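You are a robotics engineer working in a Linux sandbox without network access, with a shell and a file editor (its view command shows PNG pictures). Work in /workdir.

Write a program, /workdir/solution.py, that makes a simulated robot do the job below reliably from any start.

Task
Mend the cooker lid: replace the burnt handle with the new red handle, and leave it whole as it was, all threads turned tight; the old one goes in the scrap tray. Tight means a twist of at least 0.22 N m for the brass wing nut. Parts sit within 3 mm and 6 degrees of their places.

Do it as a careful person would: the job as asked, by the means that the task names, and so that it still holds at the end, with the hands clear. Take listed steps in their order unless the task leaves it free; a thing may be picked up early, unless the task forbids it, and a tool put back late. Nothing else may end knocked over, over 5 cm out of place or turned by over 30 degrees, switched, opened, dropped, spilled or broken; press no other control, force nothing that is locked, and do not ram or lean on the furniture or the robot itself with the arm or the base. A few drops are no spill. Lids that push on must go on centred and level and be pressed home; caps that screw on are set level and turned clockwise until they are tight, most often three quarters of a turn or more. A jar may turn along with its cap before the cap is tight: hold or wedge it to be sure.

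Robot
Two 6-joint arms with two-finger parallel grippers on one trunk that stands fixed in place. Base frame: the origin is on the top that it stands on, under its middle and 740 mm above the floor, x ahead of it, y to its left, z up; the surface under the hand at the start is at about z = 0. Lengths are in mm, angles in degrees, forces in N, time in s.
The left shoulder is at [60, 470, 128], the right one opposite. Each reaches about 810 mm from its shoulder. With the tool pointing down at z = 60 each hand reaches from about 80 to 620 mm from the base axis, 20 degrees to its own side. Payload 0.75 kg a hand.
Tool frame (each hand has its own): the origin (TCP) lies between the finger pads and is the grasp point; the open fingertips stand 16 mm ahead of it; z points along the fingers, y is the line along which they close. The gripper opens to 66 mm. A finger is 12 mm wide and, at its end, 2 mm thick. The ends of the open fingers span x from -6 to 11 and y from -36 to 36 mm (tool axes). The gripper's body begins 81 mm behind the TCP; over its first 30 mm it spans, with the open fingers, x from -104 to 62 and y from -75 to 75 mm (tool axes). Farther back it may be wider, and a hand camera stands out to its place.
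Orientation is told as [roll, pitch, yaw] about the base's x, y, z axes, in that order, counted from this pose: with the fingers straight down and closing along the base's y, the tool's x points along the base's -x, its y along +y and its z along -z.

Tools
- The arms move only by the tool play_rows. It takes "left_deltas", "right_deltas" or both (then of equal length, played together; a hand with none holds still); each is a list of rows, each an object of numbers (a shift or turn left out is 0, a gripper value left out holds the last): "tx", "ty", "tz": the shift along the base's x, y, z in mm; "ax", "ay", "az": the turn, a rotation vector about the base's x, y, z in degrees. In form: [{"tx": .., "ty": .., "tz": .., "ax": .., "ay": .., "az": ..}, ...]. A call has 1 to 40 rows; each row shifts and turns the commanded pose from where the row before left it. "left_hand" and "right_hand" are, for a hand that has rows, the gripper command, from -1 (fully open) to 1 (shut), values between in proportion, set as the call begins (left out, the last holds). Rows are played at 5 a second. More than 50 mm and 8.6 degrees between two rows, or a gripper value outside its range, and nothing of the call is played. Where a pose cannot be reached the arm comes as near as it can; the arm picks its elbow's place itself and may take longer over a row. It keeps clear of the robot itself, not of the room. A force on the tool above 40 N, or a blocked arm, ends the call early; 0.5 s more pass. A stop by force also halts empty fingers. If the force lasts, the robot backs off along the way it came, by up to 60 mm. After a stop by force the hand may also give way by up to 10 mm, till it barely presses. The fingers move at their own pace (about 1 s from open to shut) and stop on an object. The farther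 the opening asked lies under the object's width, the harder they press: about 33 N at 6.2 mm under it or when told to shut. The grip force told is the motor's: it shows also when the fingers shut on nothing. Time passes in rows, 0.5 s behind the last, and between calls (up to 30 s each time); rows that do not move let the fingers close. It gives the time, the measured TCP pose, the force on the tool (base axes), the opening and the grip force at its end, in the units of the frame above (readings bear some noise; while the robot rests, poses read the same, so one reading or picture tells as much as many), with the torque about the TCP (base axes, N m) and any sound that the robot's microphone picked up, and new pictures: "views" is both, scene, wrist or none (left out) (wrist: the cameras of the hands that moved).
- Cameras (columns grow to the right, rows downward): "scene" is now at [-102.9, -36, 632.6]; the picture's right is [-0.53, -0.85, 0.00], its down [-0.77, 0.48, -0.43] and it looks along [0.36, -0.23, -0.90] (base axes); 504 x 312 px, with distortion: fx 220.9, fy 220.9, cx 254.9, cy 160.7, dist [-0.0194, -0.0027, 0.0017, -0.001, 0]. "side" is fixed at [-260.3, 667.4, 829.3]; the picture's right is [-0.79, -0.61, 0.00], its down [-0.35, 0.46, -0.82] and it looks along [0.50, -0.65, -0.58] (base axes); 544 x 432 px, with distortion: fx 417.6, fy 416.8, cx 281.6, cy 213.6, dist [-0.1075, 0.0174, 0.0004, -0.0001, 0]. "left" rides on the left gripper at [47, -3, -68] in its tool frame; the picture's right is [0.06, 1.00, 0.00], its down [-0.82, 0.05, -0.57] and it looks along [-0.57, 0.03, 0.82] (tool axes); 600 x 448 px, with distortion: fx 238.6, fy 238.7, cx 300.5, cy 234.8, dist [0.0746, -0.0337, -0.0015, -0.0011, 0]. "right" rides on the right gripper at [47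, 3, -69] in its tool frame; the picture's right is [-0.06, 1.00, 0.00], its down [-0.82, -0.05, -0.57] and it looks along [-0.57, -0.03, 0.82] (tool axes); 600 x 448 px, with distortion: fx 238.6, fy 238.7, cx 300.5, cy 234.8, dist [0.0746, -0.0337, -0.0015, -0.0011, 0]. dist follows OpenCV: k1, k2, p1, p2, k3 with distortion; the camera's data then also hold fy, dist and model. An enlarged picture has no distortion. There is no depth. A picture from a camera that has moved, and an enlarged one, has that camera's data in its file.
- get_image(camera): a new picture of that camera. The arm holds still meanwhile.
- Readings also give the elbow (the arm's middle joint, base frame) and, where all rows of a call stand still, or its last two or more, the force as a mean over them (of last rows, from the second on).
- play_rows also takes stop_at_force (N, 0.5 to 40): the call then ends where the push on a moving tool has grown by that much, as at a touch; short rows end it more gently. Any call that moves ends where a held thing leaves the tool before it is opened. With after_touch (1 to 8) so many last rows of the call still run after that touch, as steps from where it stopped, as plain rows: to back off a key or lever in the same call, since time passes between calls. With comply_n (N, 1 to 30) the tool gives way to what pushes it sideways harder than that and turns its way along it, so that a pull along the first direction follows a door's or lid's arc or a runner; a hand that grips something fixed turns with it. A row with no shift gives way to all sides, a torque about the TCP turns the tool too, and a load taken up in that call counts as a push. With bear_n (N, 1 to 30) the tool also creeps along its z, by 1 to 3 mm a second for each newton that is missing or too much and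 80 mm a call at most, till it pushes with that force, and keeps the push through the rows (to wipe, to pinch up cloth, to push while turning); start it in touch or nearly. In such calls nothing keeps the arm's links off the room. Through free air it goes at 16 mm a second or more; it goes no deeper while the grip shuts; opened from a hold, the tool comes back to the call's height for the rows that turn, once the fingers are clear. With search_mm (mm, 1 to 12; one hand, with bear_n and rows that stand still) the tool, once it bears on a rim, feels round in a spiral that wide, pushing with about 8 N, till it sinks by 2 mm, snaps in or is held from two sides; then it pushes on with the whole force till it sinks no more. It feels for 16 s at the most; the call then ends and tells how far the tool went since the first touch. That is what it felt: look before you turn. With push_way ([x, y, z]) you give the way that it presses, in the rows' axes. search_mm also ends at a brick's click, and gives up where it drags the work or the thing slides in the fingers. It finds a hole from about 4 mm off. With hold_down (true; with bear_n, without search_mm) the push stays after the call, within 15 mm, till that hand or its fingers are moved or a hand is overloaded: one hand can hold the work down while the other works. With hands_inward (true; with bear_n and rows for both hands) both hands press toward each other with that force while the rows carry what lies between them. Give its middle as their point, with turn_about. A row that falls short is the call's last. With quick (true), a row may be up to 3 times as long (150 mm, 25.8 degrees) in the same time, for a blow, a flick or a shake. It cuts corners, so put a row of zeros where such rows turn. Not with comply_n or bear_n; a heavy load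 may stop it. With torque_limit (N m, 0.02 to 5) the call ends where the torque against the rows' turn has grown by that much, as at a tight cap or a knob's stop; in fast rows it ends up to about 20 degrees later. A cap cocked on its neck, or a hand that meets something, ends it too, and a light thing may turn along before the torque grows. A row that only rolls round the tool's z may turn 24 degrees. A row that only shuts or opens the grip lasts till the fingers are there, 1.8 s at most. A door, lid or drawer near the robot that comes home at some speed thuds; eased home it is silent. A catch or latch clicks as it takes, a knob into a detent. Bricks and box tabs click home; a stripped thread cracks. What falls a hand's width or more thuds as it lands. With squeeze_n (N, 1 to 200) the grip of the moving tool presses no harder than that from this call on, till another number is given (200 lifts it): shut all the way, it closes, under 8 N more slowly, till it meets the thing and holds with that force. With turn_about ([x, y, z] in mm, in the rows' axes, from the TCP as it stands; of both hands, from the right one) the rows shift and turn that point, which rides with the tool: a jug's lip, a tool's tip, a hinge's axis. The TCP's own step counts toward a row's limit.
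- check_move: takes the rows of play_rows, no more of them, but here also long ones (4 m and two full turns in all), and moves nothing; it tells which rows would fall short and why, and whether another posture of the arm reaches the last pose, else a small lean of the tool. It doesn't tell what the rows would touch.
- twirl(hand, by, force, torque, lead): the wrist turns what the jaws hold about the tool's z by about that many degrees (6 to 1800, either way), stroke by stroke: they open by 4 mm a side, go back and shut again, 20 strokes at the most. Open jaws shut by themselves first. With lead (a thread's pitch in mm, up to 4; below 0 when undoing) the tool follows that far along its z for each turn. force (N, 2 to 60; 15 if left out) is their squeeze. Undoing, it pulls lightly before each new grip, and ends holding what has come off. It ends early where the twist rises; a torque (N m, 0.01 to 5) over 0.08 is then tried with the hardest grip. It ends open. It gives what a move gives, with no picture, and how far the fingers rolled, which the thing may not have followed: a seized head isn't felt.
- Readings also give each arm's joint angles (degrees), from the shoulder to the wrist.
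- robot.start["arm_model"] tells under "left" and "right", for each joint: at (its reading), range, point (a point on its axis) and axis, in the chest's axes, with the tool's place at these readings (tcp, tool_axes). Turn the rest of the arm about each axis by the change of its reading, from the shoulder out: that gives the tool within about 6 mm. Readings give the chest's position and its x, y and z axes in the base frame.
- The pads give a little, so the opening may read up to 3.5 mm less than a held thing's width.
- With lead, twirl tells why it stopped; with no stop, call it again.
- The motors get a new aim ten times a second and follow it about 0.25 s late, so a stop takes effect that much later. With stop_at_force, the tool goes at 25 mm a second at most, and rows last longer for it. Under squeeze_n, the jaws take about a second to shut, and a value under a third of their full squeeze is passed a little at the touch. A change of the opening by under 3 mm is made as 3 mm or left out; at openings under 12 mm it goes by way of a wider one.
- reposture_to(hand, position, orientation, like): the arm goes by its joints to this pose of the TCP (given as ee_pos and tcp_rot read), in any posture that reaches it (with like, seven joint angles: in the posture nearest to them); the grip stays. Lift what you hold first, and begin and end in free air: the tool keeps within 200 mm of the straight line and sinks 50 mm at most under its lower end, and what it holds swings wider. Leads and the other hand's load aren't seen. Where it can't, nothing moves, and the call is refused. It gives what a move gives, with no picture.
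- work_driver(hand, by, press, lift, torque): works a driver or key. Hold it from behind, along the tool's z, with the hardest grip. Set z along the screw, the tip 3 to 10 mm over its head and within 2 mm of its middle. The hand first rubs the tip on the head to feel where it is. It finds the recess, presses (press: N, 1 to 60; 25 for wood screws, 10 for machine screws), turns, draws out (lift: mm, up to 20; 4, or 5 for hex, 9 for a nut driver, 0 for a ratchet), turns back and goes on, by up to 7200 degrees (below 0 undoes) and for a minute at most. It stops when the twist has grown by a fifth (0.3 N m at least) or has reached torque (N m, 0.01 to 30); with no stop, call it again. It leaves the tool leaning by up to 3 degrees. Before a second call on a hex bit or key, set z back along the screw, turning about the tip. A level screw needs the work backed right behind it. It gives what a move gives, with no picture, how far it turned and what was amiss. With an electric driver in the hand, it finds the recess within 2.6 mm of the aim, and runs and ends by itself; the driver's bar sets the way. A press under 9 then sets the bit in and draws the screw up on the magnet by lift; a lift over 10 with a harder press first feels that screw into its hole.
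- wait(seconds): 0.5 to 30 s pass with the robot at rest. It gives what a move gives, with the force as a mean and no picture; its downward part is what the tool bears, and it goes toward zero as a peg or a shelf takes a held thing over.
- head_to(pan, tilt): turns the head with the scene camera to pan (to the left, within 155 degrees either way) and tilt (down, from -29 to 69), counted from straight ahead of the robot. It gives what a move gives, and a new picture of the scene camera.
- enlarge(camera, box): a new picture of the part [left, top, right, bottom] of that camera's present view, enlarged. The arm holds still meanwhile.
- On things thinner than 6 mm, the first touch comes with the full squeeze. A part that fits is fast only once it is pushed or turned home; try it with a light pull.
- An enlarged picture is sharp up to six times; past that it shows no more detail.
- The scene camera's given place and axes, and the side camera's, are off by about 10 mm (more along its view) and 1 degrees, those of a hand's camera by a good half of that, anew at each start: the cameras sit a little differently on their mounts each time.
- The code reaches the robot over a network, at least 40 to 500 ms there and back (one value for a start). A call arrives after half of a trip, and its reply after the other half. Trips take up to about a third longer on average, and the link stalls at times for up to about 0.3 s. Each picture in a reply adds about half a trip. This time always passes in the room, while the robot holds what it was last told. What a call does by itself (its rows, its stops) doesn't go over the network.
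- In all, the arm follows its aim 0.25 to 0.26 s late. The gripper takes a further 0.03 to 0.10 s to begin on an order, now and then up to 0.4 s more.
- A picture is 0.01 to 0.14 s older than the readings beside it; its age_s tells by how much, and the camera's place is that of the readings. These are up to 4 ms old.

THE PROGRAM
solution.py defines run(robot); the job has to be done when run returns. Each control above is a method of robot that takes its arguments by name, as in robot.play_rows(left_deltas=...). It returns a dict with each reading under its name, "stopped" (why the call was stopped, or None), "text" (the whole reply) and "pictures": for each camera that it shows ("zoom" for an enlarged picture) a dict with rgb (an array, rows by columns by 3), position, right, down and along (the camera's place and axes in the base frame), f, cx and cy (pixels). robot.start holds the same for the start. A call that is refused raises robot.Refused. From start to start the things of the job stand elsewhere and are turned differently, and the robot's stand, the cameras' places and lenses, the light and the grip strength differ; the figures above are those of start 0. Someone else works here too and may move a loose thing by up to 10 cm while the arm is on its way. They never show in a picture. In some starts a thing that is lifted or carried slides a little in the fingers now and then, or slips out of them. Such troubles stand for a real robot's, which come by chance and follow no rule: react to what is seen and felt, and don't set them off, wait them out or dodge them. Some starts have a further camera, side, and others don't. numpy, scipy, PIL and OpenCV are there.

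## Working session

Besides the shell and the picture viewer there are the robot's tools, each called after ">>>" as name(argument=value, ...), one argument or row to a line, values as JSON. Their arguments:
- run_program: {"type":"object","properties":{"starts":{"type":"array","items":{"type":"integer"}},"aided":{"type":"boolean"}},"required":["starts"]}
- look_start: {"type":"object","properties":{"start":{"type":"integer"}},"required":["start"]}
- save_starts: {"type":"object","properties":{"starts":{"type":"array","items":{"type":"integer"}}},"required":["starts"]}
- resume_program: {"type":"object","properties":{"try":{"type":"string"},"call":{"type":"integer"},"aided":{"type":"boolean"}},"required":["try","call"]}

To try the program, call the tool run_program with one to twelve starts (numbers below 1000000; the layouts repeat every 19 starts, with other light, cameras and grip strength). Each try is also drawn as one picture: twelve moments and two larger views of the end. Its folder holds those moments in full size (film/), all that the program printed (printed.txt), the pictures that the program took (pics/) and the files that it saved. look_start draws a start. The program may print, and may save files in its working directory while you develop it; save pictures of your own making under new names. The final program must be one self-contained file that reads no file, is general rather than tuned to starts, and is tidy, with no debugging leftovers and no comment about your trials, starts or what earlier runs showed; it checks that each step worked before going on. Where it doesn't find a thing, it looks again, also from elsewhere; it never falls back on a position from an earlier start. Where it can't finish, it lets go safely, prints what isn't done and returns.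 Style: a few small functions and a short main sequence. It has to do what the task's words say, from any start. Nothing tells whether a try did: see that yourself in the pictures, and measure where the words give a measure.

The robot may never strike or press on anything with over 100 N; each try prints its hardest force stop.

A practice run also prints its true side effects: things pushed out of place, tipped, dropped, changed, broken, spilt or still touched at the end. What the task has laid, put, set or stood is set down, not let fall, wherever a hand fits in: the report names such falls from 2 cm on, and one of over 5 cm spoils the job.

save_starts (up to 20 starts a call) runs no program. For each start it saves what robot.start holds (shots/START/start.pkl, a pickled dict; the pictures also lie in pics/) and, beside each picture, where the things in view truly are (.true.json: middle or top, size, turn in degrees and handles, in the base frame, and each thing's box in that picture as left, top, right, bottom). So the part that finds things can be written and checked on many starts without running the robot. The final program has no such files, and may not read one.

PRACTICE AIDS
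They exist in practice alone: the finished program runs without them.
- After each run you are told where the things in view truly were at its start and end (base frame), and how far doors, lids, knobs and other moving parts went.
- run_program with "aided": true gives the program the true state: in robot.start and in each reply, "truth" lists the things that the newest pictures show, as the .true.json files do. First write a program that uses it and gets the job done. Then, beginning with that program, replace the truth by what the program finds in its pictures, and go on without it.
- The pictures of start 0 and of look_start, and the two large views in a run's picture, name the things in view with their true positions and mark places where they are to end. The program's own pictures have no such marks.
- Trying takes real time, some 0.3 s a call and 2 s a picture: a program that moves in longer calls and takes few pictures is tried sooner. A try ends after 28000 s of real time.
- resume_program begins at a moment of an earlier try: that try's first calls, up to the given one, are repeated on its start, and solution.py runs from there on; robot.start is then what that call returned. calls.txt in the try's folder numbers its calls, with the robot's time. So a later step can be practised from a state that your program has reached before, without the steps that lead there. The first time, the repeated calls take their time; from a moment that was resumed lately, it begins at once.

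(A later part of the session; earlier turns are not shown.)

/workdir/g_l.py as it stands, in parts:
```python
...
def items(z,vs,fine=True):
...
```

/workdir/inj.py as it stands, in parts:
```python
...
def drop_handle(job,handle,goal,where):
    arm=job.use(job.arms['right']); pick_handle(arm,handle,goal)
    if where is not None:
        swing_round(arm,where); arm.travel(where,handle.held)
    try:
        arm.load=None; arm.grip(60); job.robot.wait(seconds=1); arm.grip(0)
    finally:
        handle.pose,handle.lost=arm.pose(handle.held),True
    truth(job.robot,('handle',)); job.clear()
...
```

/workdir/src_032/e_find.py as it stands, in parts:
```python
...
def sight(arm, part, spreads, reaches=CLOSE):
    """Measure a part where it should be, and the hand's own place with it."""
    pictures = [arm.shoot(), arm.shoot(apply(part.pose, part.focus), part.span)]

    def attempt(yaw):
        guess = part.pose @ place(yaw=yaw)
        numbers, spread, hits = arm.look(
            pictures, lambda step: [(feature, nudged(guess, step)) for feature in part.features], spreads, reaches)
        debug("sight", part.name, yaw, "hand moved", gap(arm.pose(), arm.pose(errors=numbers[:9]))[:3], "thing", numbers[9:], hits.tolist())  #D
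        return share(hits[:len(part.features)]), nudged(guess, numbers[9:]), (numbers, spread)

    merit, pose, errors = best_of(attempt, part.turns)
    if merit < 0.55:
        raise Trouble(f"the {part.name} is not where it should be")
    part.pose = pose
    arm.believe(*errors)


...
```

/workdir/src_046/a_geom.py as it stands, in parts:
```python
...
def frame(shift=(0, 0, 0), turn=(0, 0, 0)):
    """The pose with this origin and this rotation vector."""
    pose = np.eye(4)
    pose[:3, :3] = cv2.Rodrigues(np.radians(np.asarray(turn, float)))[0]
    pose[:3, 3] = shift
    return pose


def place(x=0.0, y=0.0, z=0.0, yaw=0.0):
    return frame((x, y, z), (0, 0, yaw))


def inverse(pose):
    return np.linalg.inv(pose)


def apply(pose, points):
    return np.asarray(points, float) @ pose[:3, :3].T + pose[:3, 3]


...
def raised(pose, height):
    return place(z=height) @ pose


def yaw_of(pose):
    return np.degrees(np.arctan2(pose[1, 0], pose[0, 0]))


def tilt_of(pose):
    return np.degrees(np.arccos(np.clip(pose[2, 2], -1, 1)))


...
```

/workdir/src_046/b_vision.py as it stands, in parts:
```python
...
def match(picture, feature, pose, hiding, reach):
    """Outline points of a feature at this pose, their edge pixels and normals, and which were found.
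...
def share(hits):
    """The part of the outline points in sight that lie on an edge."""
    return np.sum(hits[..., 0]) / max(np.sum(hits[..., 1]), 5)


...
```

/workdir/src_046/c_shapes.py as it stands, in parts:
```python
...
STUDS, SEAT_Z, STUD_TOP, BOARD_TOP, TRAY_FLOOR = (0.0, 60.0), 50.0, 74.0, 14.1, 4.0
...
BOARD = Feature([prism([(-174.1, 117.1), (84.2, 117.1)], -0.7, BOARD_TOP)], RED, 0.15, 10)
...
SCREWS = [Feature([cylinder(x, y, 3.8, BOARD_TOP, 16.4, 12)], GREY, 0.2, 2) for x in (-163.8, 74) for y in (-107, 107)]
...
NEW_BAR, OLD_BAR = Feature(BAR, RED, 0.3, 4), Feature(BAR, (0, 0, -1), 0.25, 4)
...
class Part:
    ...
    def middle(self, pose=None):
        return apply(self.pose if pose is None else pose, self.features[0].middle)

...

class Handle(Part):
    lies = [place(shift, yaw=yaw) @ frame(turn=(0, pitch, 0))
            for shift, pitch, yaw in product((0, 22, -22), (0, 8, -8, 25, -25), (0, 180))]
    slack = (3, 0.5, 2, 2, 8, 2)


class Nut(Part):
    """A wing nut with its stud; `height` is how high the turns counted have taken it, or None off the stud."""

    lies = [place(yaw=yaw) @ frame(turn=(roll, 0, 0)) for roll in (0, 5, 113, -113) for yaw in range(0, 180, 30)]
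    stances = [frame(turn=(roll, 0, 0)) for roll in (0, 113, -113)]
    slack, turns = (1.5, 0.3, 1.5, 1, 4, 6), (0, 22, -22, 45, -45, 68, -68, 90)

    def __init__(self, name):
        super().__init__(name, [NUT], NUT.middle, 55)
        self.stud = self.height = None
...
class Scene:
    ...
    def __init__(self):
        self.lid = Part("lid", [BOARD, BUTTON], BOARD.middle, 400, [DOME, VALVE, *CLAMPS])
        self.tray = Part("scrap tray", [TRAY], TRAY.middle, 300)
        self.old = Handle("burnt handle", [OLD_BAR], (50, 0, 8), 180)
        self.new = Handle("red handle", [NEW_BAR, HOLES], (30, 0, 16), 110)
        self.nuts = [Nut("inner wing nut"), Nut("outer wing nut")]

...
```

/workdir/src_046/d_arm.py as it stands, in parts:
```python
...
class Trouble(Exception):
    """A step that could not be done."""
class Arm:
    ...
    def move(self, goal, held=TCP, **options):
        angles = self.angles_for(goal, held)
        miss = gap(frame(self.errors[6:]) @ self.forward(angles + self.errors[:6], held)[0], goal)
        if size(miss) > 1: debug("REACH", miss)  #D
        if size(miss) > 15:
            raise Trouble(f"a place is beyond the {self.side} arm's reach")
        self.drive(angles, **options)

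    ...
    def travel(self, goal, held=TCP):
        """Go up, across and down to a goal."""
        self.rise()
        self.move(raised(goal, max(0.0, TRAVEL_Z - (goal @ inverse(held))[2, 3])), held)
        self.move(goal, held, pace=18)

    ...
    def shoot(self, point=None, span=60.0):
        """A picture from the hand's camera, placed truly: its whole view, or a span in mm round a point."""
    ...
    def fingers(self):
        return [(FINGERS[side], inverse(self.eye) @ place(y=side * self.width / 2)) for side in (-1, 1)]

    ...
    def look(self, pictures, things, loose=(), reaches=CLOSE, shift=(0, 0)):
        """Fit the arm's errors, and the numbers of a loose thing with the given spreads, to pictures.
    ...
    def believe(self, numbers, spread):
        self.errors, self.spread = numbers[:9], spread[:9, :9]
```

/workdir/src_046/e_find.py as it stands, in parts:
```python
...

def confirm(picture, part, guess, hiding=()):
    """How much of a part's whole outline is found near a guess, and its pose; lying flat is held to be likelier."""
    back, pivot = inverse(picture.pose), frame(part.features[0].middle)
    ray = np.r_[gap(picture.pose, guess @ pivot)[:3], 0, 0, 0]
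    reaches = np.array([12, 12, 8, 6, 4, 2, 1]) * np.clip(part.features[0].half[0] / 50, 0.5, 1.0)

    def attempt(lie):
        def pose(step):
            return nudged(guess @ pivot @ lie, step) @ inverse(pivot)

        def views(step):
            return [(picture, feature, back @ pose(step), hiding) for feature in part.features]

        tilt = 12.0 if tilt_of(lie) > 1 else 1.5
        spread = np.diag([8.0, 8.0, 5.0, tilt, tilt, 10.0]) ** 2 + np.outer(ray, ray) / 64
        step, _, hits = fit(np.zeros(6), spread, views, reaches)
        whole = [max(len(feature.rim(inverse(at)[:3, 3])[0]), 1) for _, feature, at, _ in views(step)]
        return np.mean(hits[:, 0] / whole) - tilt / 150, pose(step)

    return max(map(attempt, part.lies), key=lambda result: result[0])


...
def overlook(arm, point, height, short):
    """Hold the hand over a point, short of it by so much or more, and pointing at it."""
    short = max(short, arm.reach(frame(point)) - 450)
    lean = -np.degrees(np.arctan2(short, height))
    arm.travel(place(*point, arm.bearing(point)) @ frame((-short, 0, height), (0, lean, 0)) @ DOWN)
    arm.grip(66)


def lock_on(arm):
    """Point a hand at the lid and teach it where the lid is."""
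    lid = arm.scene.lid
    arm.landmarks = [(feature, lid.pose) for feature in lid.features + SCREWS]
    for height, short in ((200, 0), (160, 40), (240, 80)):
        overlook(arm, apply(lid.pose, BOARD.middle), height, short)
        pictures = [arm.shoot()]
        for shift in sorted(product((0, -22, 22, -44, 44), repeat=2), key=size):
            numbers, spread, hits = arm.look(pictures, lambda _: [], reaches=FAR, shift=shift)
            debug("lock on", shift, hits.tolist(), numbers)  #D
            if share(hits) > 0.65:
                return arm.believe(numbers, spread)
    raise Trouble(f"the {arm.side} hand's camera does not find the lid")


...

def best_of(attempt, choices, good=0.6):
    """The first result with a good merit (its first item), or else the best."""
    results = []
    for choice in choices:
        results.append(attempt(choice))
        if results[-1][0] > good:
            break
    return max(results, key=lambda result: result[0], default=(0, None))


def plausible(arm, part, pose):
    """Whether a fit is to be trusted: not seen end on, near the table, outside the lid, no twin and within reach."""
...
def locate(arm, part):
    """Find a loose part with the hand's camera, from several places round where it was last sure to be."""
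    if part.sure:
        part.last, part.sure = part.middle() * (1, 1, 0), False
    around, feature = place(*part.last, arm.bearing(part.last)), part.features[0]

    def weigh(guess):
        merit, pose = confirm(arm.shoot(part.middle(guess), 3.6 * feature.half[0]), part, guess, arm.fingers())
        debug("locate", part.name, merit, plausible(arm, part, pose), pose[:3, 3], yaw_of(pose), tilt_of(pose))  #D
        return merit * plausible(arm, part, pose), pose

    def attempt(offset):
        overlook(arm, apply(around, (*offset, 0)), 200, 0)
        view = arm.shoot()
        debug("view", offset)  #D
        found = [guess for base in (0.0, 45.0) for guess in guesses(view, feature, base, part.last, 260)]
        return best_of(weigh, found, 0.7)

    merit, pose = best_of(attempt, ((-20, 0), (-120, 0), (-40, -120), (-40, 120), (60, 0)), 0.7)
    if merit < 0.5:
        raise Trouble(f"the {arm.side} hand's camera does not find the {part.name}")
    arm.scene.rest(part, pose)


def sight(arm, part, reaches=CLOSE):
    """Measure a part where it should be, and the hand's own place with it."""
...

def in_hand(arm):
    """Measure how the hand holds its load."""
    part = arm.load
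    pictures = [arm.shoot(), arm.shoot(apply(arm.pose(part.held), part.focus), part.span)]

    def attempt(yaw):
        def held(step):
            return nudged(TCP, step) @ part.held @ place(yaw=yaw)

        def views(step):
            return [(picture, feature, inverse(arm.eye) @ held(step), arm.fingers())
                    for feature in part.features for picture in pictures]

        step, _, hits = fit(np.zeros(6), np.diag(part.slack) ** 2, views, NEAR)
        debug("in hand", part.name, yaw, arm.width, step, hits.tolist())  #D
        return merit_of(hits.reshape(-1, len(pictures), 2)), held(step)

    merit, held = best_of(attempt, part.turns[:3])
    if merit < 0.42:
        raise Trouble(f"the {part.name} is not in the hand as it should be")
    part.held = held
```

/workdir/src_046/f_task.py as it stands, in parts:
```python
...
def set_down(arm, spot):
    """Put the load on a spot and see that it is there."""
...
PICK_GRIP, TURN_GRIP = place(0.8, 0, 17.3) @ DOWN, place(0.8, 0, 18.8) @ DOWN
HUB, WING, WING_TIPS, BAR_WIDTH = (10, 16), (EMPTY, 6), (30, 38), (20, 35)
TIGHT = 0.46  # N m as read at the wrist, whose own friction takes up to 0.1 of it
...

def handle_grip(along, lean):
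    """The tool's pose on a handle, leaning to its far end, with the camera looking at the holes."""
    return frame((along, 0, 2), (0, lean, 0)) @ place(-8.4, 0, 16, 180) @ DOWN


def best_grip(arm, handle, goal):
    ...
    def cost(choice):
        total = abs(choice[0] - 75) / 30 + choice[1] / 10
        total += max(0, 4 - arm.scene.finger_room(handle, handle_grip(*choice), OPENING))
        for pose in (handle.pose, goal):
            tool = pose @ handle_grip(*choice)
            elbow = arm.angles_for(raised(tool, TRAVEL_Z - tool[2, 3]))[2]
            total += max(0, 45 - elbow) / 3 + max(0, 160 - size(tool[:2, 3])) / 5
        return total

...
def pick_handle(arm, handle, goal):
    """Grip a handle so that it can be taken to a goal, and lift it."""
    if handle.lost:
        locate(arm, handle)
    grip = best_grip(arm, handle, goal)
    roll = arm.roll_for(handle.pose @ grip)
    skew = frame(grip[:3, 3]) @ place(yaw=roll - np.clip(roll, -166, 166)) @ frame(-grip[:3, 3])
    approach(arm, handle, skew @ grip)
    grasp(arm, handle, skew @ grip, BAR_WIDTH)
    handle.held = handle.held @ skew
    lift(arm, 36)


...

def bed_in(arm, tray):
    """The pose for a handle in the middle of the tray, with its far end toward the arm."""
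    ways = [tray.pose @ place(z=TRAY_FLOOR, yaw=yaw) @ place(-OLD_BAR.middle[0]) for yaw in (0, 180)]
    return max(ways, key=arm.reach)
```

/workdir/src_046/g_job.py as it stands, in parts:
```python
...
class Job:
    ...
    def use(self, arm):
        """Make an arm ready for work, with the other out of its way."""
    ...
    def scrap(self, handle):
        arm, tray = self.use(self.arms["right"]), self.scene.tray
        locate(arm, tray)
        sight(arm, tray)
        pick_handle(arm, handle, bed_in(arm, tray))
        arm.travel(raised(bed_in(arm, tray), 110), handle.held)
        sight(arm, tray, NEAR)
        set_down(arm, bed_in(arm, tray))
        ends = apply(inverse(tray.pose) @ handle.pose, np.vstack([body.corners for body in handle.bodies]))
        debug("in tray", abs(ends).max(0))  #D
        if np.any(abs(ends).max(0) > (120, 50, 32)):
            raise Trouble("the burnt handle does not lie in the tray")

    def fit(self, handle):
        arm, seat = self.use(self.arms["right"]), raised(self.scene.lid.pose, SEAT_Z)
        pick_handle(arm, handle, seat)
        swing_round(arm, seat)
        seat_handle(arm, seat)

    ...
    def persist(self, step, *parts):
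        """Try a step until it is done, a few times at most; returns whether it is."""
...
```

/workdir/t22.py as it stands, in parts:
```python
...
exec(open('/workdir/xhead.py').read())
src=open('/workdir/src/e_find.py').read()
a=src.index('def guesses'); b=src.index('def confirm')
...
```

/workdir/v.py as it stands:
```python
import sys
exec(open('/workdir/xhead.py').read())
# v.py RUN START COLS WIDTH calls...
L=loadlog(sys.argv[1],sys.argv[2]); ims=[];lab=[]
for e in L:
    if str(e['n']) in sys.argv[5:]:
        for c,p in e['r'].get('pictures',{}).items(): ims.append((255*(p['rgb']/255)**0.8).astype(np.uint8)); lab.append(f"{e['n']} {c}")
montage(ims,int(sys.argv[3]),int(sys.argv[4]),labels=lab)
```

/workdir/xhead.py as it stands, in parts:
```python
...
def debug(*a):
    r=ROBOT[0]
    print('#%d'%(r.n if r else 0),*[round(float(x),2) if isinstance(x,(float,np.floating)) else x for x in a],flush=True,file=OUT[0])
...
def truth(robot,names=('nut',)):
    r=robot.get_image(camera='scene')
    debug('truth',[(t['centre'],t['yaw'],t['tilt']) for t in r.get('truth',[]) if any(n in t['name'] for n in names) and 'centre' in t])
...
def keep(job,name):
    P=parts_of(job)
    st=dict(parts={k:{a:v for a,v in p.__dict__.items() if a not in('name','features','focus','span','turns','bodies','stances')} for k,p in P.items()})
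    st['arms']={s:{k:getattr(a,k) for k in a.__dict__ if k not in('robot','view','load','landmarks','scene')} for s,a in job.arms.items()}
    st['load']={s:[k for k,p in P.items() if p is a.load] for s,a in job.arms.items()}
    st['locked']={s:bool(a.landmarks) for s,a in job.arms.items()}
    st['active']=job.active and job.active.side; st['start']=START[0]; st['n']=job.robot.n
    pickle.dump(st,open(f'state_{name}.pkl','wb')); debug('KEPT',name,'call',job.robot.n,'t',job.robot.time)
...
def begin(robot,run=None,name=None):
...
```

```bash
cd /workdir && for r in 045_start49 046_start40; do echo == $r; grep -h "locate\|truth\|TROUBLE\|INJECT" runs/$r/dbg.txt | awk '!/locate/ || ($5>0.42 && /True/)' | cut -c1-170; done
```

```text
== 045_start49
#400 locate scrap tray 0.78 True [ 459.66 -167.09   -5.59] 117.29 0.34
#403 INJECT [325.   0.  50.]
#435 truth [([165.0, -136.0, 8.0], 135.0, 0), ([299.0, -71.0, 8.0], -110.0, 0)]
#451 locate scrap tray 0.79 True [ 459.4  -166.54   -3.51] 117.5 0.23
#463 locate burnt handle 0.46 True [439.83  94.68  12.35] -179.0 0.68
#464 locate burnt handle 0.47 True [327.5   -3.03   3.05] -110.22 0.11
#467 locate burnt handle 0.45 True [286.5   89.36  13.81] -0.29 10.29
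#477 locate burnt handle 0.78 True [326.59  -5.87   5.57] -110.25 0.49
#526 truth [([453.0, -167.0, 12.0], -63.0, 0), ([455.0, -165.0, 15.0], -63.0, 0)]
#526 INJECT [ 380. -300.   60.]
#556 truth [([165.0, -136.0, 8.0], 135.0, 0), ([311.0, -339.0, 8.0], -157.0, 0)]
#572 locate scrap tray 0.79 True [ 458.93 -164.18   -6.94] 117.87 0.41
#585 locate burnt handle 0.43 True [ 387.47 -305.01    4.47] -156.05 0.2
#597 locate burnt handle 0.81 True [ 384.13 -305.78    4.15] -155.89 0.46
#641 truth [([454.0, -167.0, 12.0], -63.0, 0), ([456.0, -165.0, 15.0], -63.0, 0)]
#641 INJECT [395.54 -48.81  54.  ]
#672 truth [([165.0, -136.0, 8.0], 135.0, 0), ([420.0, -120.0, 28.0], -44.0, 10)]
#689 locate scrap tray 0.77 True [ 457.62 -163.22   -4.93] 118.28 0.57
#699 locate burnt handle 0.82 True [364.05 -63.5   36.23] -43.64 9.26
#752 truth [([451.0, -163.0, 12.0], -63.0, 0), ([456.0, -165.0, 15.0], -63.0, 0)]
#752 INJECT [375.26 154.8   85.  ]
== 046_start40
#426 locate scrap tray 0.87 True [ 347.52 -210.95   -3.4 ] 120.55 1.43
#429 INJECT old on lid
#458 truth [([104.0, -109.0, 8.0], 108.0, 0), ([266.0, -51.0, 39.0], -82.0, 89)]
#474 locate scrap tray 0.81 True [ 351.34 -212.98   -3.16] 120.41 0.75
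#540 locate burnt handle 0.5 True [ 610.6  -113.13   23.83] 92.21 27.04
#542 TROUBLE the right hand's camera does not find the burnt handle
#543 truth [([104.0, -109.0, 8.0], 108.0, 0), ([270.0, 237.0, 24.0], 33.0, 0), ([429.0, 236.0, 24.0], -33.0, 0), ([266.0, -51.0, 39.0], -82.0, 89), ([342.0, -208.0, 15.0]
#558 locate scrap tray 0.81 True [ 352.59 -214.02   -2.14] 120.23 0.6
#625 TROUBLE the right hand's camera does not find the burnt handle
#626 truth [([104.0, -109.0, 8.0], 108.0, 0), ([270.0, 237.0, 24.0], 33.0, 0), ([429.0, 236.0, 24.0], -33.0, 0), ([266.0, -51.0, 39.0], -82.0, 89), ([342.0, -208.0, 15.0]
#641 locate scrap tray 0.8 True [ 352.17 -215.     -1.64] 120.2 0.47
#708 TROUBLE the right hand's camera does not find the burnt handle
#709 truth [([104.0, -109.0, 8.0], 108.0, 0), ([270.0, 237.0, 24.0], 33.0, 0), ([429.0, 236.0, 24.0], -33.0, 0), ([266.0, -51.0, 39.0], -82.0, 89), ([342.0, -208.0, 15.0]
#724 locate scrap tray 0.81 True [ 352.31 -215.34   -1.47] 120.13 0.49
#791 TROUBLE the right hand's camera does not find the burnt handle
#792 truth [([104.0, -109.0, 8.0], 108.0, 0), ([270.0, 237.0, 24.0], 33.0, 0), ([429.0, 236.0, 24.0], -33.0, 0), ([266.0, -51.0, 39.0], -82.0, 89), ([342.0, -208.0, 15.0]
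#793 truth [([266.0, -51.0, 39.0], -82.0, 89), ([342.0, -208.0, 15.0], 120.0, 0)]
#793 INJECT new [344.07  68.15  84.  ]
#800 locate red handle 0.95 True [ 134.57 -191.05    5.07] 108.74 1.88
#833 truth [([376.0, -98.0, 8.0], -41.0, 0), ([266.0, -52.0, 39.0], -82.0, 89)]
#849 locate red handle 0.93 True [323.81 -51.87  -0.51] -40.48 0.74
#916 truth [([351.0, -1.0, 58.0], -90.0, 0), ([266.0, -52.0, 39.0], -82.0, 89), ([341.0, -209.0, 15.0], 120.0, 0)]
#916 INJECT new [ 330. -150.  120.]
#924 locate red handle 0.74 True [355.98  75.88  50.51] -89.41 0.86
#953 truth [([359.0, -219.0, 12.0], -72.0, 0), ([265.0, -52.0, 39.0], -82.0, 89)]
#968 locate red handle 0.96 True [ 342.74 -149.47    3.94] -71.81 1.01
#1019 TROUBLE the red handle is not where it should be
#1020 truth [([361.0, -58.0, 46.0], -81.0, 24), ([270.0, 237.0, 24.0], 33.0, 0), ([429.0, 236.0, 24.0], -33.0, 0), ([265.0, -52.0, 39.0], -82.0, 89), ([341.0, -210.0, 15.
#1036 locate red handle 0.85 True [355.03  11.99  69.78] -79.92 25.09
#1097 truth [([350.0, -1.0, 58.0], -90.0, 0), ([265.0, -52.0, 39.0], -83.0, 89), ([340.0, -210.0, 15.0], 120.0, 0)]
#1097 INJECT new [354.06  71.18  77.  ]
#1105 locate red handle 0.74 True [354.23  73.19  49.67] -89.1 0.93
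#1134 truth [([351.0, -1.0, 58.0], -89.0, 0), ([265.0, -52.0, 39.0], -83.0, 89)]
#1150 locate red handle 0.76 True [353.57  74.46  48.74] -87.94 0.78
#1209 truth [([351.0, -1.0, 58.0], -90.0, 0), ([265.0, -52.0, 39.0], -83.0, 89), ([340.0, -210.0, 15.0], 120.0, 0)]
```

```bash
cd /workdir && awk -F'[# ]' '$2>=955 && $2<=1100' runs/046_start40/dbg.txt | cut -c1-220; python3 v.py 46 40 4 400 995 996 997 998 999 1000 1001 1002 1003 1004 1005 1006 1007 1008 1009 1010 1011 1012 1013 1014 1015 1016 1017 1018 1019
```

```text
#955 KEPT j1 call 955 t 1281.4
#961 lock on (0, 0) [[74, 88], [18, 18], [6, 14], [2, 14], [0, 0], [14, 14]] [ 0.54  0.49  0.29  0.21  0.57 -0.47 13.47 -9.52  5.5 ]
#967 view (-20, 0)
#968 locate red handle 0.96 True [ 342.74 -149.47    3.94] -71.81 1.01
#968 grip (75, 5) 19.31
#975 sight red handle 0 hand moved [-0.43  5.31 -5.08] thing [-1.9   2.82  0.    0.    0.    0.19] [[140, 141], [85, 96], [24, 61], [14, 18], [0, 14], [0, 0], [0, 14], [0, 0]]
#976 settled 1 [ 0.12  0.33  5.09  0.08 -0.04  0.25]
#980 sight red handle 0 hand moved [-0.69  1.    0.12] thing [-0.95  0.14  0.    0.    0.    0.04] [[138, 139], [91, 96], [8, 37], [0, 0], [0, 0], [0, 0], [3, 14], [0, 0]]
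#982 settled 2 [ 0.57  0.03 -0.68  0.8  -0.1   0.15]
#983 gripped red handle 0.0 width 29.2 [-0.59 -0.65 -1.42 -1.05  0.22 -0.13]
#987 in hand red handle 0 29.2 [ 0.6   0.94 -0.1   0.66 -0.12 -0.09] [[76, 82], [51, 58], [48, 48], [38, 48]]
#997 in hand red handle 0 29.2 [-0.25  0.02  0.26  0.04 -0.07  0.07] [[77, 82], [50, 58], [48, 48], [43, 48]]
#999 bearings: hand moved [0. 0. 0. 0. 0. 0.] [[7, 47], [1, 4], [0, 0], [0, 0], [3, 14], [0, 14]]
#1001 settled 2 [-0.48  0.07 -0.46  0.    0.17 -0.01]
#1003 bearings: hand moved [0. 0. 0. 0. 0. 0.] [[8, 47], [0, 0], [0, 0], [0, 0], [2, 14], [0, 14]]
#1005 settled 2 [ 0.05 -0.04  0.44  0.3  -0.03 -0.12]
#1006 sank 0.89 -1.1
#1007 sank 2.3 0.1
#1008 sank 1.99 -1.1
#1009 sank 3.79 -1.6
#1012 in hand red handle 0 29.2 [ 0.03 -0.04 -0.01 -0.16 -0.21  0.02] [[78, 82], [51, 58], [48, 48], [42, 48]]
#1012 holes [ 1.36 -1.31 17.52 61.35 -1.24 18.65]
#1013 lowered [ 0.46  1.38 16.93  0.4  -0.21  0.16] 1.8
#1014 lowered [ 0.93  1.44 16.72  1.   -0.62 -0.07] 19.1
#1015 sank 0.0 6.0
#1019 sight red handle 0 hand moved [ 3.75 -5.56  6.01] thing [ 4.28 -4.39  2.51 -6.91  1.75 -2.41] [[14, 139], [25, 96], [46, 83], [24, 26], [0, 0], [14, 18], [1, 14], [14, 14]]
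#1019 TROUBLE the red handle is not where it should be
#1020 truth [([361.0, -58.0, 46.0], -81.0, 24), ([270.0, 237.0, 24.0], 33.0, 0), ([429.0, 236.0, 24.0], -33.0, 0), ([265.0, -52.0, 39.0], -82.0, 89), ([341.0, -210.0, 15.0], 120.0, 0)]
#1029 lock on (0, 0) [[71, 90], [18, 18], [8, 14], [0, 14], [0, 0], [14, 14]] [ 0.51 -0.18  0.45  0.14  0.68 -0.66 12.81 -8.12  0.24]
#1035 view (-20, 0)
#1036 locate red handle 0.85 True [355.03  11.99  69.78] -79.92 25.09
#1036 grip (105, 25) 3.5
#1043 sight red handle 0 hand moved [-1.66  3.07  2.31] thing [-1.21 -1.45  0.3  -0.87  0.85 -0.16] [[142, 143], [86, 96], [43, 117], [6, 36], [0, 28], [0, 20], [1, 14], [14, 14]]
#1044 settled 1 [-0.52 -0.83  1.58  0.06 -0.37  0.04]
#1048 sight red handle 0 hand moved [ 0.07 -0.1  -0.23] thing [ 0.21  0.15  0.08 -0.04  0.08 -0.08] [[157, 162], [92, 96], [23, 87], [6, 36], [0, 28], [0, 0], [7, 14], [8, 14]]
#1049 settled 1 [ 0.07  0.65  1.19  0.32 -0.25  0.01]
#1050 gripped red handle 70.16 width 27.0 [-0.37 -0.36 -0.68 -0.18  0.07  0.27]
#1054 in hand red handle 0 27.0 [ 0.    0.48  0.1  -0.24  0.05 -0.3 ] [[91, 97], [61, 63], [46, 48], [46, 48]]
#1064 in hand red handle 0 27.0 [-0.02  0.03  0.02  0.16  0.08 -0.05] [[92, 97], [62, 64], [45, 48], [46, 48]]
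#1066 bearings: hand moved [ 0.48 -1.47 -0.4  -0.17  0.12 -0.25] [[30, 46], [0, 0], [0, 0], [0, 0], [0, 14], [13, 14]]
#1067 settled 1 [ 0.25 -0.42 -0.39  0.11 -0.08 -0.26]
#1069 bearings: hand moved [ 0.39 -0.04 -0.14 -0.03  0.   -0.05] [[29, 45], [0, 0], [0, 0], [0, 0], [0, 14], [14, 14]]
#1077 settled 7 [-0.23 -0.97 -1.21 -0.38 -0.62  0.02]
#1078 sank 5.83 -1.8
#1079 sank 0.59 -0.3
#1080 sank 0.99 0.4
#1081 sank 4.06 -1.7
#1084 in hand red handle 0 27.0 [ 0.03  0.   -0.01 -0.02  0.09  0.04] [[87, 97], [61, 64], [45, 48], [46, 48]]
#1084 holes [ 0.82 -1.24 15.44 60.81 -1.08 16.47]
#1085 lowered [ 0.38  0.22 15.02  0.09 -0.05 -0.09] -0.2
#1086 lowered [ 0.05  0.1   6.12 -0.1   0.05  0.05] 0.9
#1087 sank 2.58 0.3
#1088 sank 2.18 0.9
#1089 sank 0.3 1.8
#1090 sank 1.1 3.2
#1091 sank -0.0 6.0
#1095 sight red handle 0 hand moved [ 0.02  0.43 -0.4 ] thing [ 0.23  0.61  0.28  0.36 -0.6   0.01] [[154, 162], [59, 96], [21, 79], [25, 36], [0, 0], [0, 0], [0, 14], [10, 14]]
#1095 seated [-0.13  0.56 -0.15  0.07 -0.19  0.04]
#1097 truth [([350.0, -1.0, 58.0], -90.0, 0), ([265.0, -52.0, 39.0], -83.0, 89), ([340.0, -210.0, 15.0], 120.0, 0)]
#1097 INJECT new [354.06  71.18  77.  ]
```

```bash
cd /workdir && cat > t27.py <<'EOF'
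import glob,re,ast,numpy as np,collections
S=collections.defaultdict(list)
for f in sorted(glob.glob('runs/03[146]_start*/dbg.txt')+glob.glob('runs/041_start*/dbg.txt')):
    T=open(f).read().splitlines(); last=''
    for l in T:
        m=re.match(r'#\d+ in hand (\w+)',l)
        if m: last=m[1]
        if 'bearings:' in l:
            h=np.array(ast.literal_eval(l[l.index('[['):])); mv=np.array(re.search(r'\[(.*?)\]',l)[1].split(),float)
            key=last+('-stud' if len(h)>6 else '')
            S[key].append((round(h[:,0].sum()/max(5,h[:,1].sum()),2),int(h[:,1].sum()),round(float(np.linalg.norm(mv[:3])),1),f.split('/')[1],l.split()[0]))
for k,v in S.items():
    print(k,len(v),'median',np.median([x[0] for x in v]),'max move',sorted(x[2] for x in v)[-5:]); 
    for x in sorted(v)[:7]: print('   ',x)
EOF
python3 t27.py
```

```text
inner 40 median 0.925 max move [2.8, 2.8, 3.6, 4.0, 4.6]
    (np.float64(0.0), 14, 0.0, '031_start30', '#152')
    (np.float64(0.74), 43, 0.7, '034_start41', '#165')
    (np.float64(0.75), 44, 2.2, '041_start54', '#184')
    (np.float64(0.76), 42, 2.2, '034_start43', '#161')
    (np.float64(0.76), 45, 2.0, '041_start47', '#187')
    (np.float64(0.77), 13, 4.6, '041_start56', '#183')
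    (np.float64(0.77), 43, 3.6, '041_start48', '#182')
outer 40 median 0.935 max move [2.3, 2.4, 2.6, 2.9, 3.9]
    (np.float64(0.69), 13, 0.9, '036_start40', '#388')
    (np.float64(0.74), 43, 3.9, '034_start42', '#309')
    (np.float64(0.75), 16, 0.5, '041_start54', '#377')
    (np.float64(0.77), 43, 1.6, '036_start29', '#357')
    (np.float64(0.77), 43, 2.3, '031_start27', '#307')
    (np.float64(0.84), 43, 1.7, '031_start29', '#294')
    (np.float64(0.84), 43, 2.4, '041_start51', '#367')
burnt 39 median 0.73 max move [2.5, 2.7, 2.8, 2.9, 3.5]
    (np.float64(0.0), 0, 0.0, '031_start24', '#358')
    (np.float64(0.0), 0, 0.0, '031_start25', '#362')
    (np.float64(0.0), 0, 0.0, '034_start39', '#341')
    (np.float64(0.0), 0, 0.0, '034_start43', '#365')
    (np.float64(0.0), 0, 0.0, '034_start44', '#397')
    (np.float64(0.0), 0, 0.0, '034_start45', '#357')
    (np.float64(0.0), 0, 0.0, '041_start55', '#442')
red 116 median 0.93 max move [3.7, 4.5, 4.7, 4.9, 5.7]
    (np.float64(0.79), 70, 0.3, '034_start45', '#446')
    (np.float64(0.8), 69, 4.7, '034_start37', '#409')
    (np.float64(0.8), 71, 2.5, '034_start45', '#436')
    (np.float64(0.82), 71, 0.1, '031_start30', '#430')
    (np.float64(0.83), 69, 0.6, '034_start37', '#419')
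    (np.float64(0.84), 76, 0.4, '041_start49', '#493')
    (np.float64(0.84), 77, 1.7, '041_start49', '#483')
inner-stud 37 median 0.92 max move [2.4, 2.5, 2.7, 3.3, 4.0]
    (np.float64(0.82), 133, 1.7, '031_start23', '#473')
    (np.float64(0.83), 107, 2.4, '034_start38', '#987')
    (np.float64(0.84), 75, 0.5, '031_start24', '#469')
    (np.float64(0.84), 102, 2.3, '041_start57', '#574')
    (np.float64(0.85), 110, 0.8, '041_start50', '#573')
    (np.float64(0.87), 99, 1.9, '036_start38', '#525')
    (np.float64(0.87), 138, 1.7, '041_start53', '#522')
outer-stud 36 median 0.845 max move [2.0, 2.0, 2.1, 2.4, 2.7]
    (np.float64(0.64), 53, 1.7, '036_start34', '#709')
    (np.float64(0.67), 43, 1.1, '034_start34', '#757')
    (np.float64(0.69), 55, 1.0, '036_start38', '#685')
    (np.float64(0.7), 46, 1.0, '034_start39', '#621')
    (np.float64(0.71), 51, 1.1, '034_start43', '#619')
    (np.float64(0.72), 29, 1.2, '034_start38', '#1130')
    (np.float64(0.74), 57, 0.6, '041_start54', '#762')
```

View /workdir/pics/m.png

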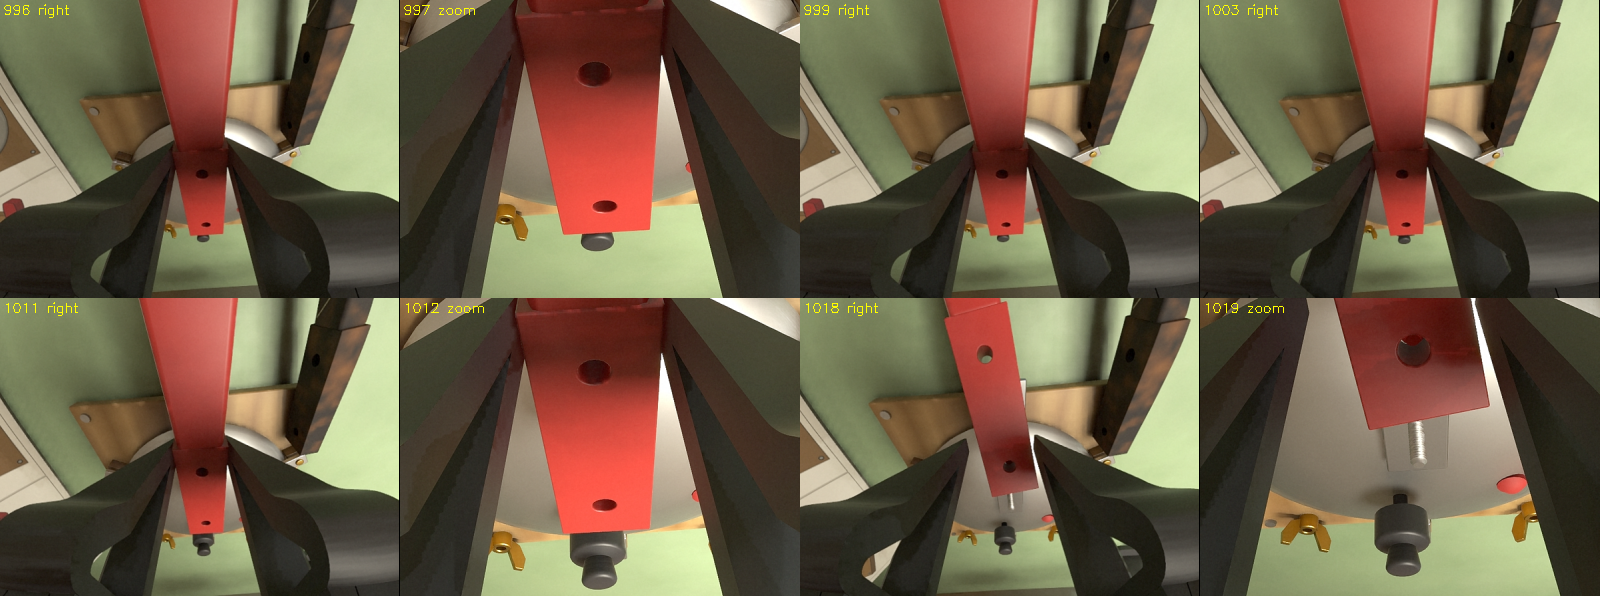

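```bash
cd /workdir && python3 - <<'EOF'
import re
def sub(f,a,b):
    s=open('src/'+f).read(); assert s.count(a)==1,(f,a,s.count(a)); open('src/'+f,'w').write(s.replace(a,b))
sub('c_shapes.py','''class Handle(Part):
    lies = [place(shift, yaw=yaw) @ frame(turn=(0, pitch, 0))
            for shift, pitch, yaw in product((0, 22, -22), (0, 8, -8, 25, -25), (0, 180))]
    slack = (3, 0.5, 2, 2, 8, 2)
''','''class Handle(Part):
    """A handle; it is looked for lying flat and at these other rolls."""

    slack = (3, 0.5, 2, 2, 8, 2)

    def __init__(self, name, features, focus, span, *rolls):
        super().__init__(name, features, focus, span)
        self.stances = [frame(turn=(roll, 0, 0)) for roll in (0, *rolls)]
        self.lies = [place(shift, yaw=yaw) @ frame(turn=(0, pitch, 0)) @ stance for stance, shift, pitch, yaw
                     in product(self.stances, (0, 22, -22), (0, 8, -8, 25, -25), (0, 180))]

    def footing(self):
        """The frame in the handle's own axes that stands on the ground, whether it lies flat or on its side."""
        return frame((0, -14.9, 8), (-90, 0, 0)) if tilt_of(self.pose) > 50 else place()
''')
sub('c_shapes.py','(50, 0, 8), 180)','(50, 0, 8), 180, 90)')
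sub('e_find.py','''def confirm(picture, part, guess, hiding=()):''','''def confirm(picture, part, guess, hiding=(), trusted=lambda pose: True):''')
sub('e_find.py','''return np.mean(hits[:, 0] / whole) - tilt / 150, pose(step)''','''return trusted(pose(step)) * (np.mean(hits[:, 0] / whole) - tilt / 150), pose(step)''')
sub('e_find.py','''        merit, pose = confirm(arm.shoot(part.middle(guess), 3.6 * feature.half[0]), part, guess, arm.fingers())
        debug("locate", part.name, merit, plausible(arm, part, pose), pose[:3, 3], yaw_of(pose), tilt_of(pose))  #D
        return merit * plausible(arm, part, pose), pose
''','''        picture = arm.shoot(part.middle(guess), 3.6 * feature.half[0])
        merit, pose = confirm(picture, part, guess, arm.fingers(), lambda pose: plausible(arm, part, pose))  #D
        debug("locate", part.name, merit, plausible(arm, part, pose), part.middle(pose), yaw_of(pose), tilt_of(pose))  #D
        return merit, pose  #D
        return confirm(picture, part, guess, arm.fingers(), lambda pose: plausible(arm, part, pose))
''')
sub('e_find.py','''    if merit < 0.5:
        raise Trouble(f"the {arm.side} hand's camera does not find the {part.name}")''','''    if merit < 0.55:
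        raise Trouble(f"the {arm.side} hand's camera does not find the {part.name}")''')
s=open('src/e_find.py').read()
a=s.index('def lock_on(arm):'); b=s.index('def best_of(')
s=s[:a]+'''def refresh(arm, pictures, reaches=CLOSE, shift=(0, 0), good=0.55):
    """Correct where the hand is from the landmarks in these pictures; returns whether enough of them are found."""
    numbers, spread, hits = arm.look(pictures, lambda _: [], reaches=reaches, shift=shift)
    debug("lock on" if good > 0.6 else "bearings:", "hand moved", gap(arm.pose(), arm.pose(errors=numbers[:9])), reaches[0], shift, hits.tolist())  #D
    if share(hits) > good:
        arm.believe(numbers, spread)
    return share(hits) > good


def lock_on(arm):
    """Point a hand at the lid and teach it where the lid is."""
    lid, shifts = arm.scene.lid, sorted(product((0, -22, 22, -44, 44), repeat=2), key=size)
    arm.landmarks = [(feature, lid.pose) for feature in lid.features + SCREWS]
    for height, short in ((200, 0), (160, 40), (240, 80)):
        overlook(arm, apply(lid.pose, BOARD.middle), height, short)
        pictures = [arm.shoot()]
        if any(refresh(arm, pictures, FAR, shift, 0.65) for shift in shifts):
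            return
    raise Trouble(f"the {arm.side} hand's camera does not find the lid")


def bearings(arm, *spots):
    """Make sure of where the hand is over the lid, with a close look at these spots."""
    pictures = [arm.shoot()] + [arm.shoot(spot, 40) for spot in spots]
    if not any(refresh(arm, pictures, reaches) for reaches in (CLOSE, NEAR, FAR)):
        raise Trouble(f"the {arm.side} hand's camera has lost the lid")


'''+s[b:]
open('src/e_find.py','w').write(s)
sub('f_task.py','''    in_hand(arm)
    bearings(arm)
    arm.move(raised(spot, 8)''','''    in_hand(arm)
    refresh(arm, [arm.shoot()])
    arm.move(raised(spot, 8)''')
sub('f_task.py','(30, 38), (20, 35)','(30, 38), (11, 35)')
sub('f_task.py','''def handle_grip(along, lean):
    """The tool's pose on a handle, leaning to its far end, with the camera looking at the holes."""
    return frame((along, 0, 2), (0, lean, 0)) @ place(-8.4, 0, 16, 180) @ DOWN
''','''def handle_grip(handle, along, lean):
    """The tool's pose on a handle, leaning to its far end, with the camera looking at the holes."""
    return handle.footing() @ frame((along, 0, 2), (0, lean, 0)) @ place(-8.4, 0, 16, 180) @ DOWN
''')
s=open('src/f_task.py').read(); s=s.replace('handle_grip(*choice)','handle_grip(handle, *choice)'); open('src/f_task.py','w').write(s)
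sub('f_task.py','''def bed_in(arm, tray):
    """The pose for a handle in the middle of the tray, with its far end toward the arm."""
    ways = [tray.pose @ place(z=TRAY_FLOOR, yaw=yaw) @ place(-OLD_BAR.middle[0]) for yaw in (0, 180)]
    return max(ways, key=arm.reach)''','''def bed_in(arm, tray, handle):
    """The pose for a handle, lying as it does, in the middle of the tray, with its far end toward the arm."""
    ways = [tray.pose @ place(z=TRAY_FLOOR, yaw=yaw) @ place(-OLD_BAR.middle[0]) for yaw in (0, 180)]
    return max(ways, key=arm.reach) @ inverse(handle.footing())''')
sub('f_task.py','''    if handle.lost:
        locate(arm, handle)
    grip = best_grip''','''    grip = best_grip''')
sub('g_job.py','''        sight(arm, tray)
        pick_handle(arm, handle, bed_in(arm, tray))
        arm.travel(raised(bed_in(arm, tray), 110), handle.held)
        sight(arm, tray, NEAR)
        set_down(arm, bed_in(arm, tray))''','''        sight(arm, tray)
        if handle.lost:
            locate(arm, handle)
        pick_handle(arm, handle, bed_in(arm, tray, handle))
        arm.travel(raised(bed_in(arm, tray, handle), 110), handle.held)
        sight(arm, tray, NEAR)
        set_down(arm, bed_in(arm, tray, handle))''')
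sub('g_job.py','(120, 50, 32)','(120, 50, 39)')
sub('g_job.py','''        pick_handle(arm, handle, seat)''','''        locate(arm, handle)
        pick_handle(arm, handle, seat)''')
sub('g_job.py','''        locate(arm, handle)
        pick_handle(arm, handle, seat)''','''        if handle.lost:
            locate(arm, handle)
        pick_handle(arm, handle, seat)''')
s=open('inj.py').read(); s=s.replace("arm=job.use(job.arms['right']); pick_handle","arm=job.use(job.arms['right']); handle.lost and locate(arm,handle); pick_handle"); open('inj.py','w').write(s)
EOF
grep -n "landmarks.append" -A3 src/f_task.py
cat > solution.py <<'EOF'
exec(open('/workdir/xhead.py').read()); exec(open('/workdir/inj.py').read())
ATTEMPTS=3
def run(robot):
    job=begin(robot,'046_start40','i1'); s=job.scene
    print('scrap',job.persist(job.scrap,s.old),job.robot.n); truth(job.robot,('burnt','tray')); keep(job,'i2')
    print('fit',job.persist(job.fit,s.new),job.robot.n); truth(job.robot,('handle','tray'))
EOF
sed -n 1,5p runs/046_start40/calls.txt; sed -n 458,464p runs/046_start40/calls.txt | cut -c1-150
```

```text
230:        arm.landmarks.append((STUD, nut.stud))
231-        bearings(arm, top[:3, 3])
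232-        arm.landmarks.pop()
233-        arm.move(raised(top, 7), held, pace=10)
1 0.9 s reposture_to
2 3.0 s reposture_to
3 3.8 s reposture_to
4 6.1 s reposture_to
5 7.5 s head_to
458 722.4 s get_image
459 723.9 s play_rows
460 725.2 s play_rows
461 726.1 s reposture_to
462 727.0 s reposture_to
463 734.5 s play_rows
464 735.5 s play_rows
```

>>> resume_program(
  try="046_start40",
  call=461,
  aided=true,
)

```text
start 40: the program ran to its end; ended at 1085 s after 284 calls; force stops 1, the hardest at 46 N; side effects: none; picture: runs/047_start40/film.png
truly, at the start (base frame, mm): red handle middle [104.0, -109.0, 8.0], turned 108.0 degrees; brass wing nut middle [350.0, 75.0, 76.0], turned -90.0 degrees; brass wing nut middle [350.0, 15.0, 76.0], turned -90.0 degrees; burnt handle middle [350.0, -2.0, 58.0], turned -90.0 degrees; scrap top [342.0, -208.0, 4.0], turned 120.0 degrees; scrap tray middle [342.0, -208.0, 15.0], turned 120.0 degrees; leaflet middle [632.0, 61.0, 133.0], turned -96.0 degrees
truly, at the end (base frame, mm): red handle middle [350.0, -2.0, 58.0], turned -90.0 degrees; brass wing nut middle [270.0, 237.0, 24.0], turned 33.0 degrees; brass wing nut middle [429.0, 236.0, 24.0], turned -33.0 degrees; burnt handle middle [346.0, -210.0, 20.0], turned -60.0 degrees; scrap top [342.0, -208.0, 4.0], turned 120.0 degrees; scrap tray middle [342.0, -208.0, 15.0], turned 120.0 degrees; leaflet middle [632.0, 61.0, 133.0], turned -96.0 degrees
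Trouble: the right arm was stopped (stopped in row 8 (right hand): the force on the tool passed its limit at 46 N (the readings are from after the stop); the commanded pose is now the measured one).
scrap True 675
fit True 744
```

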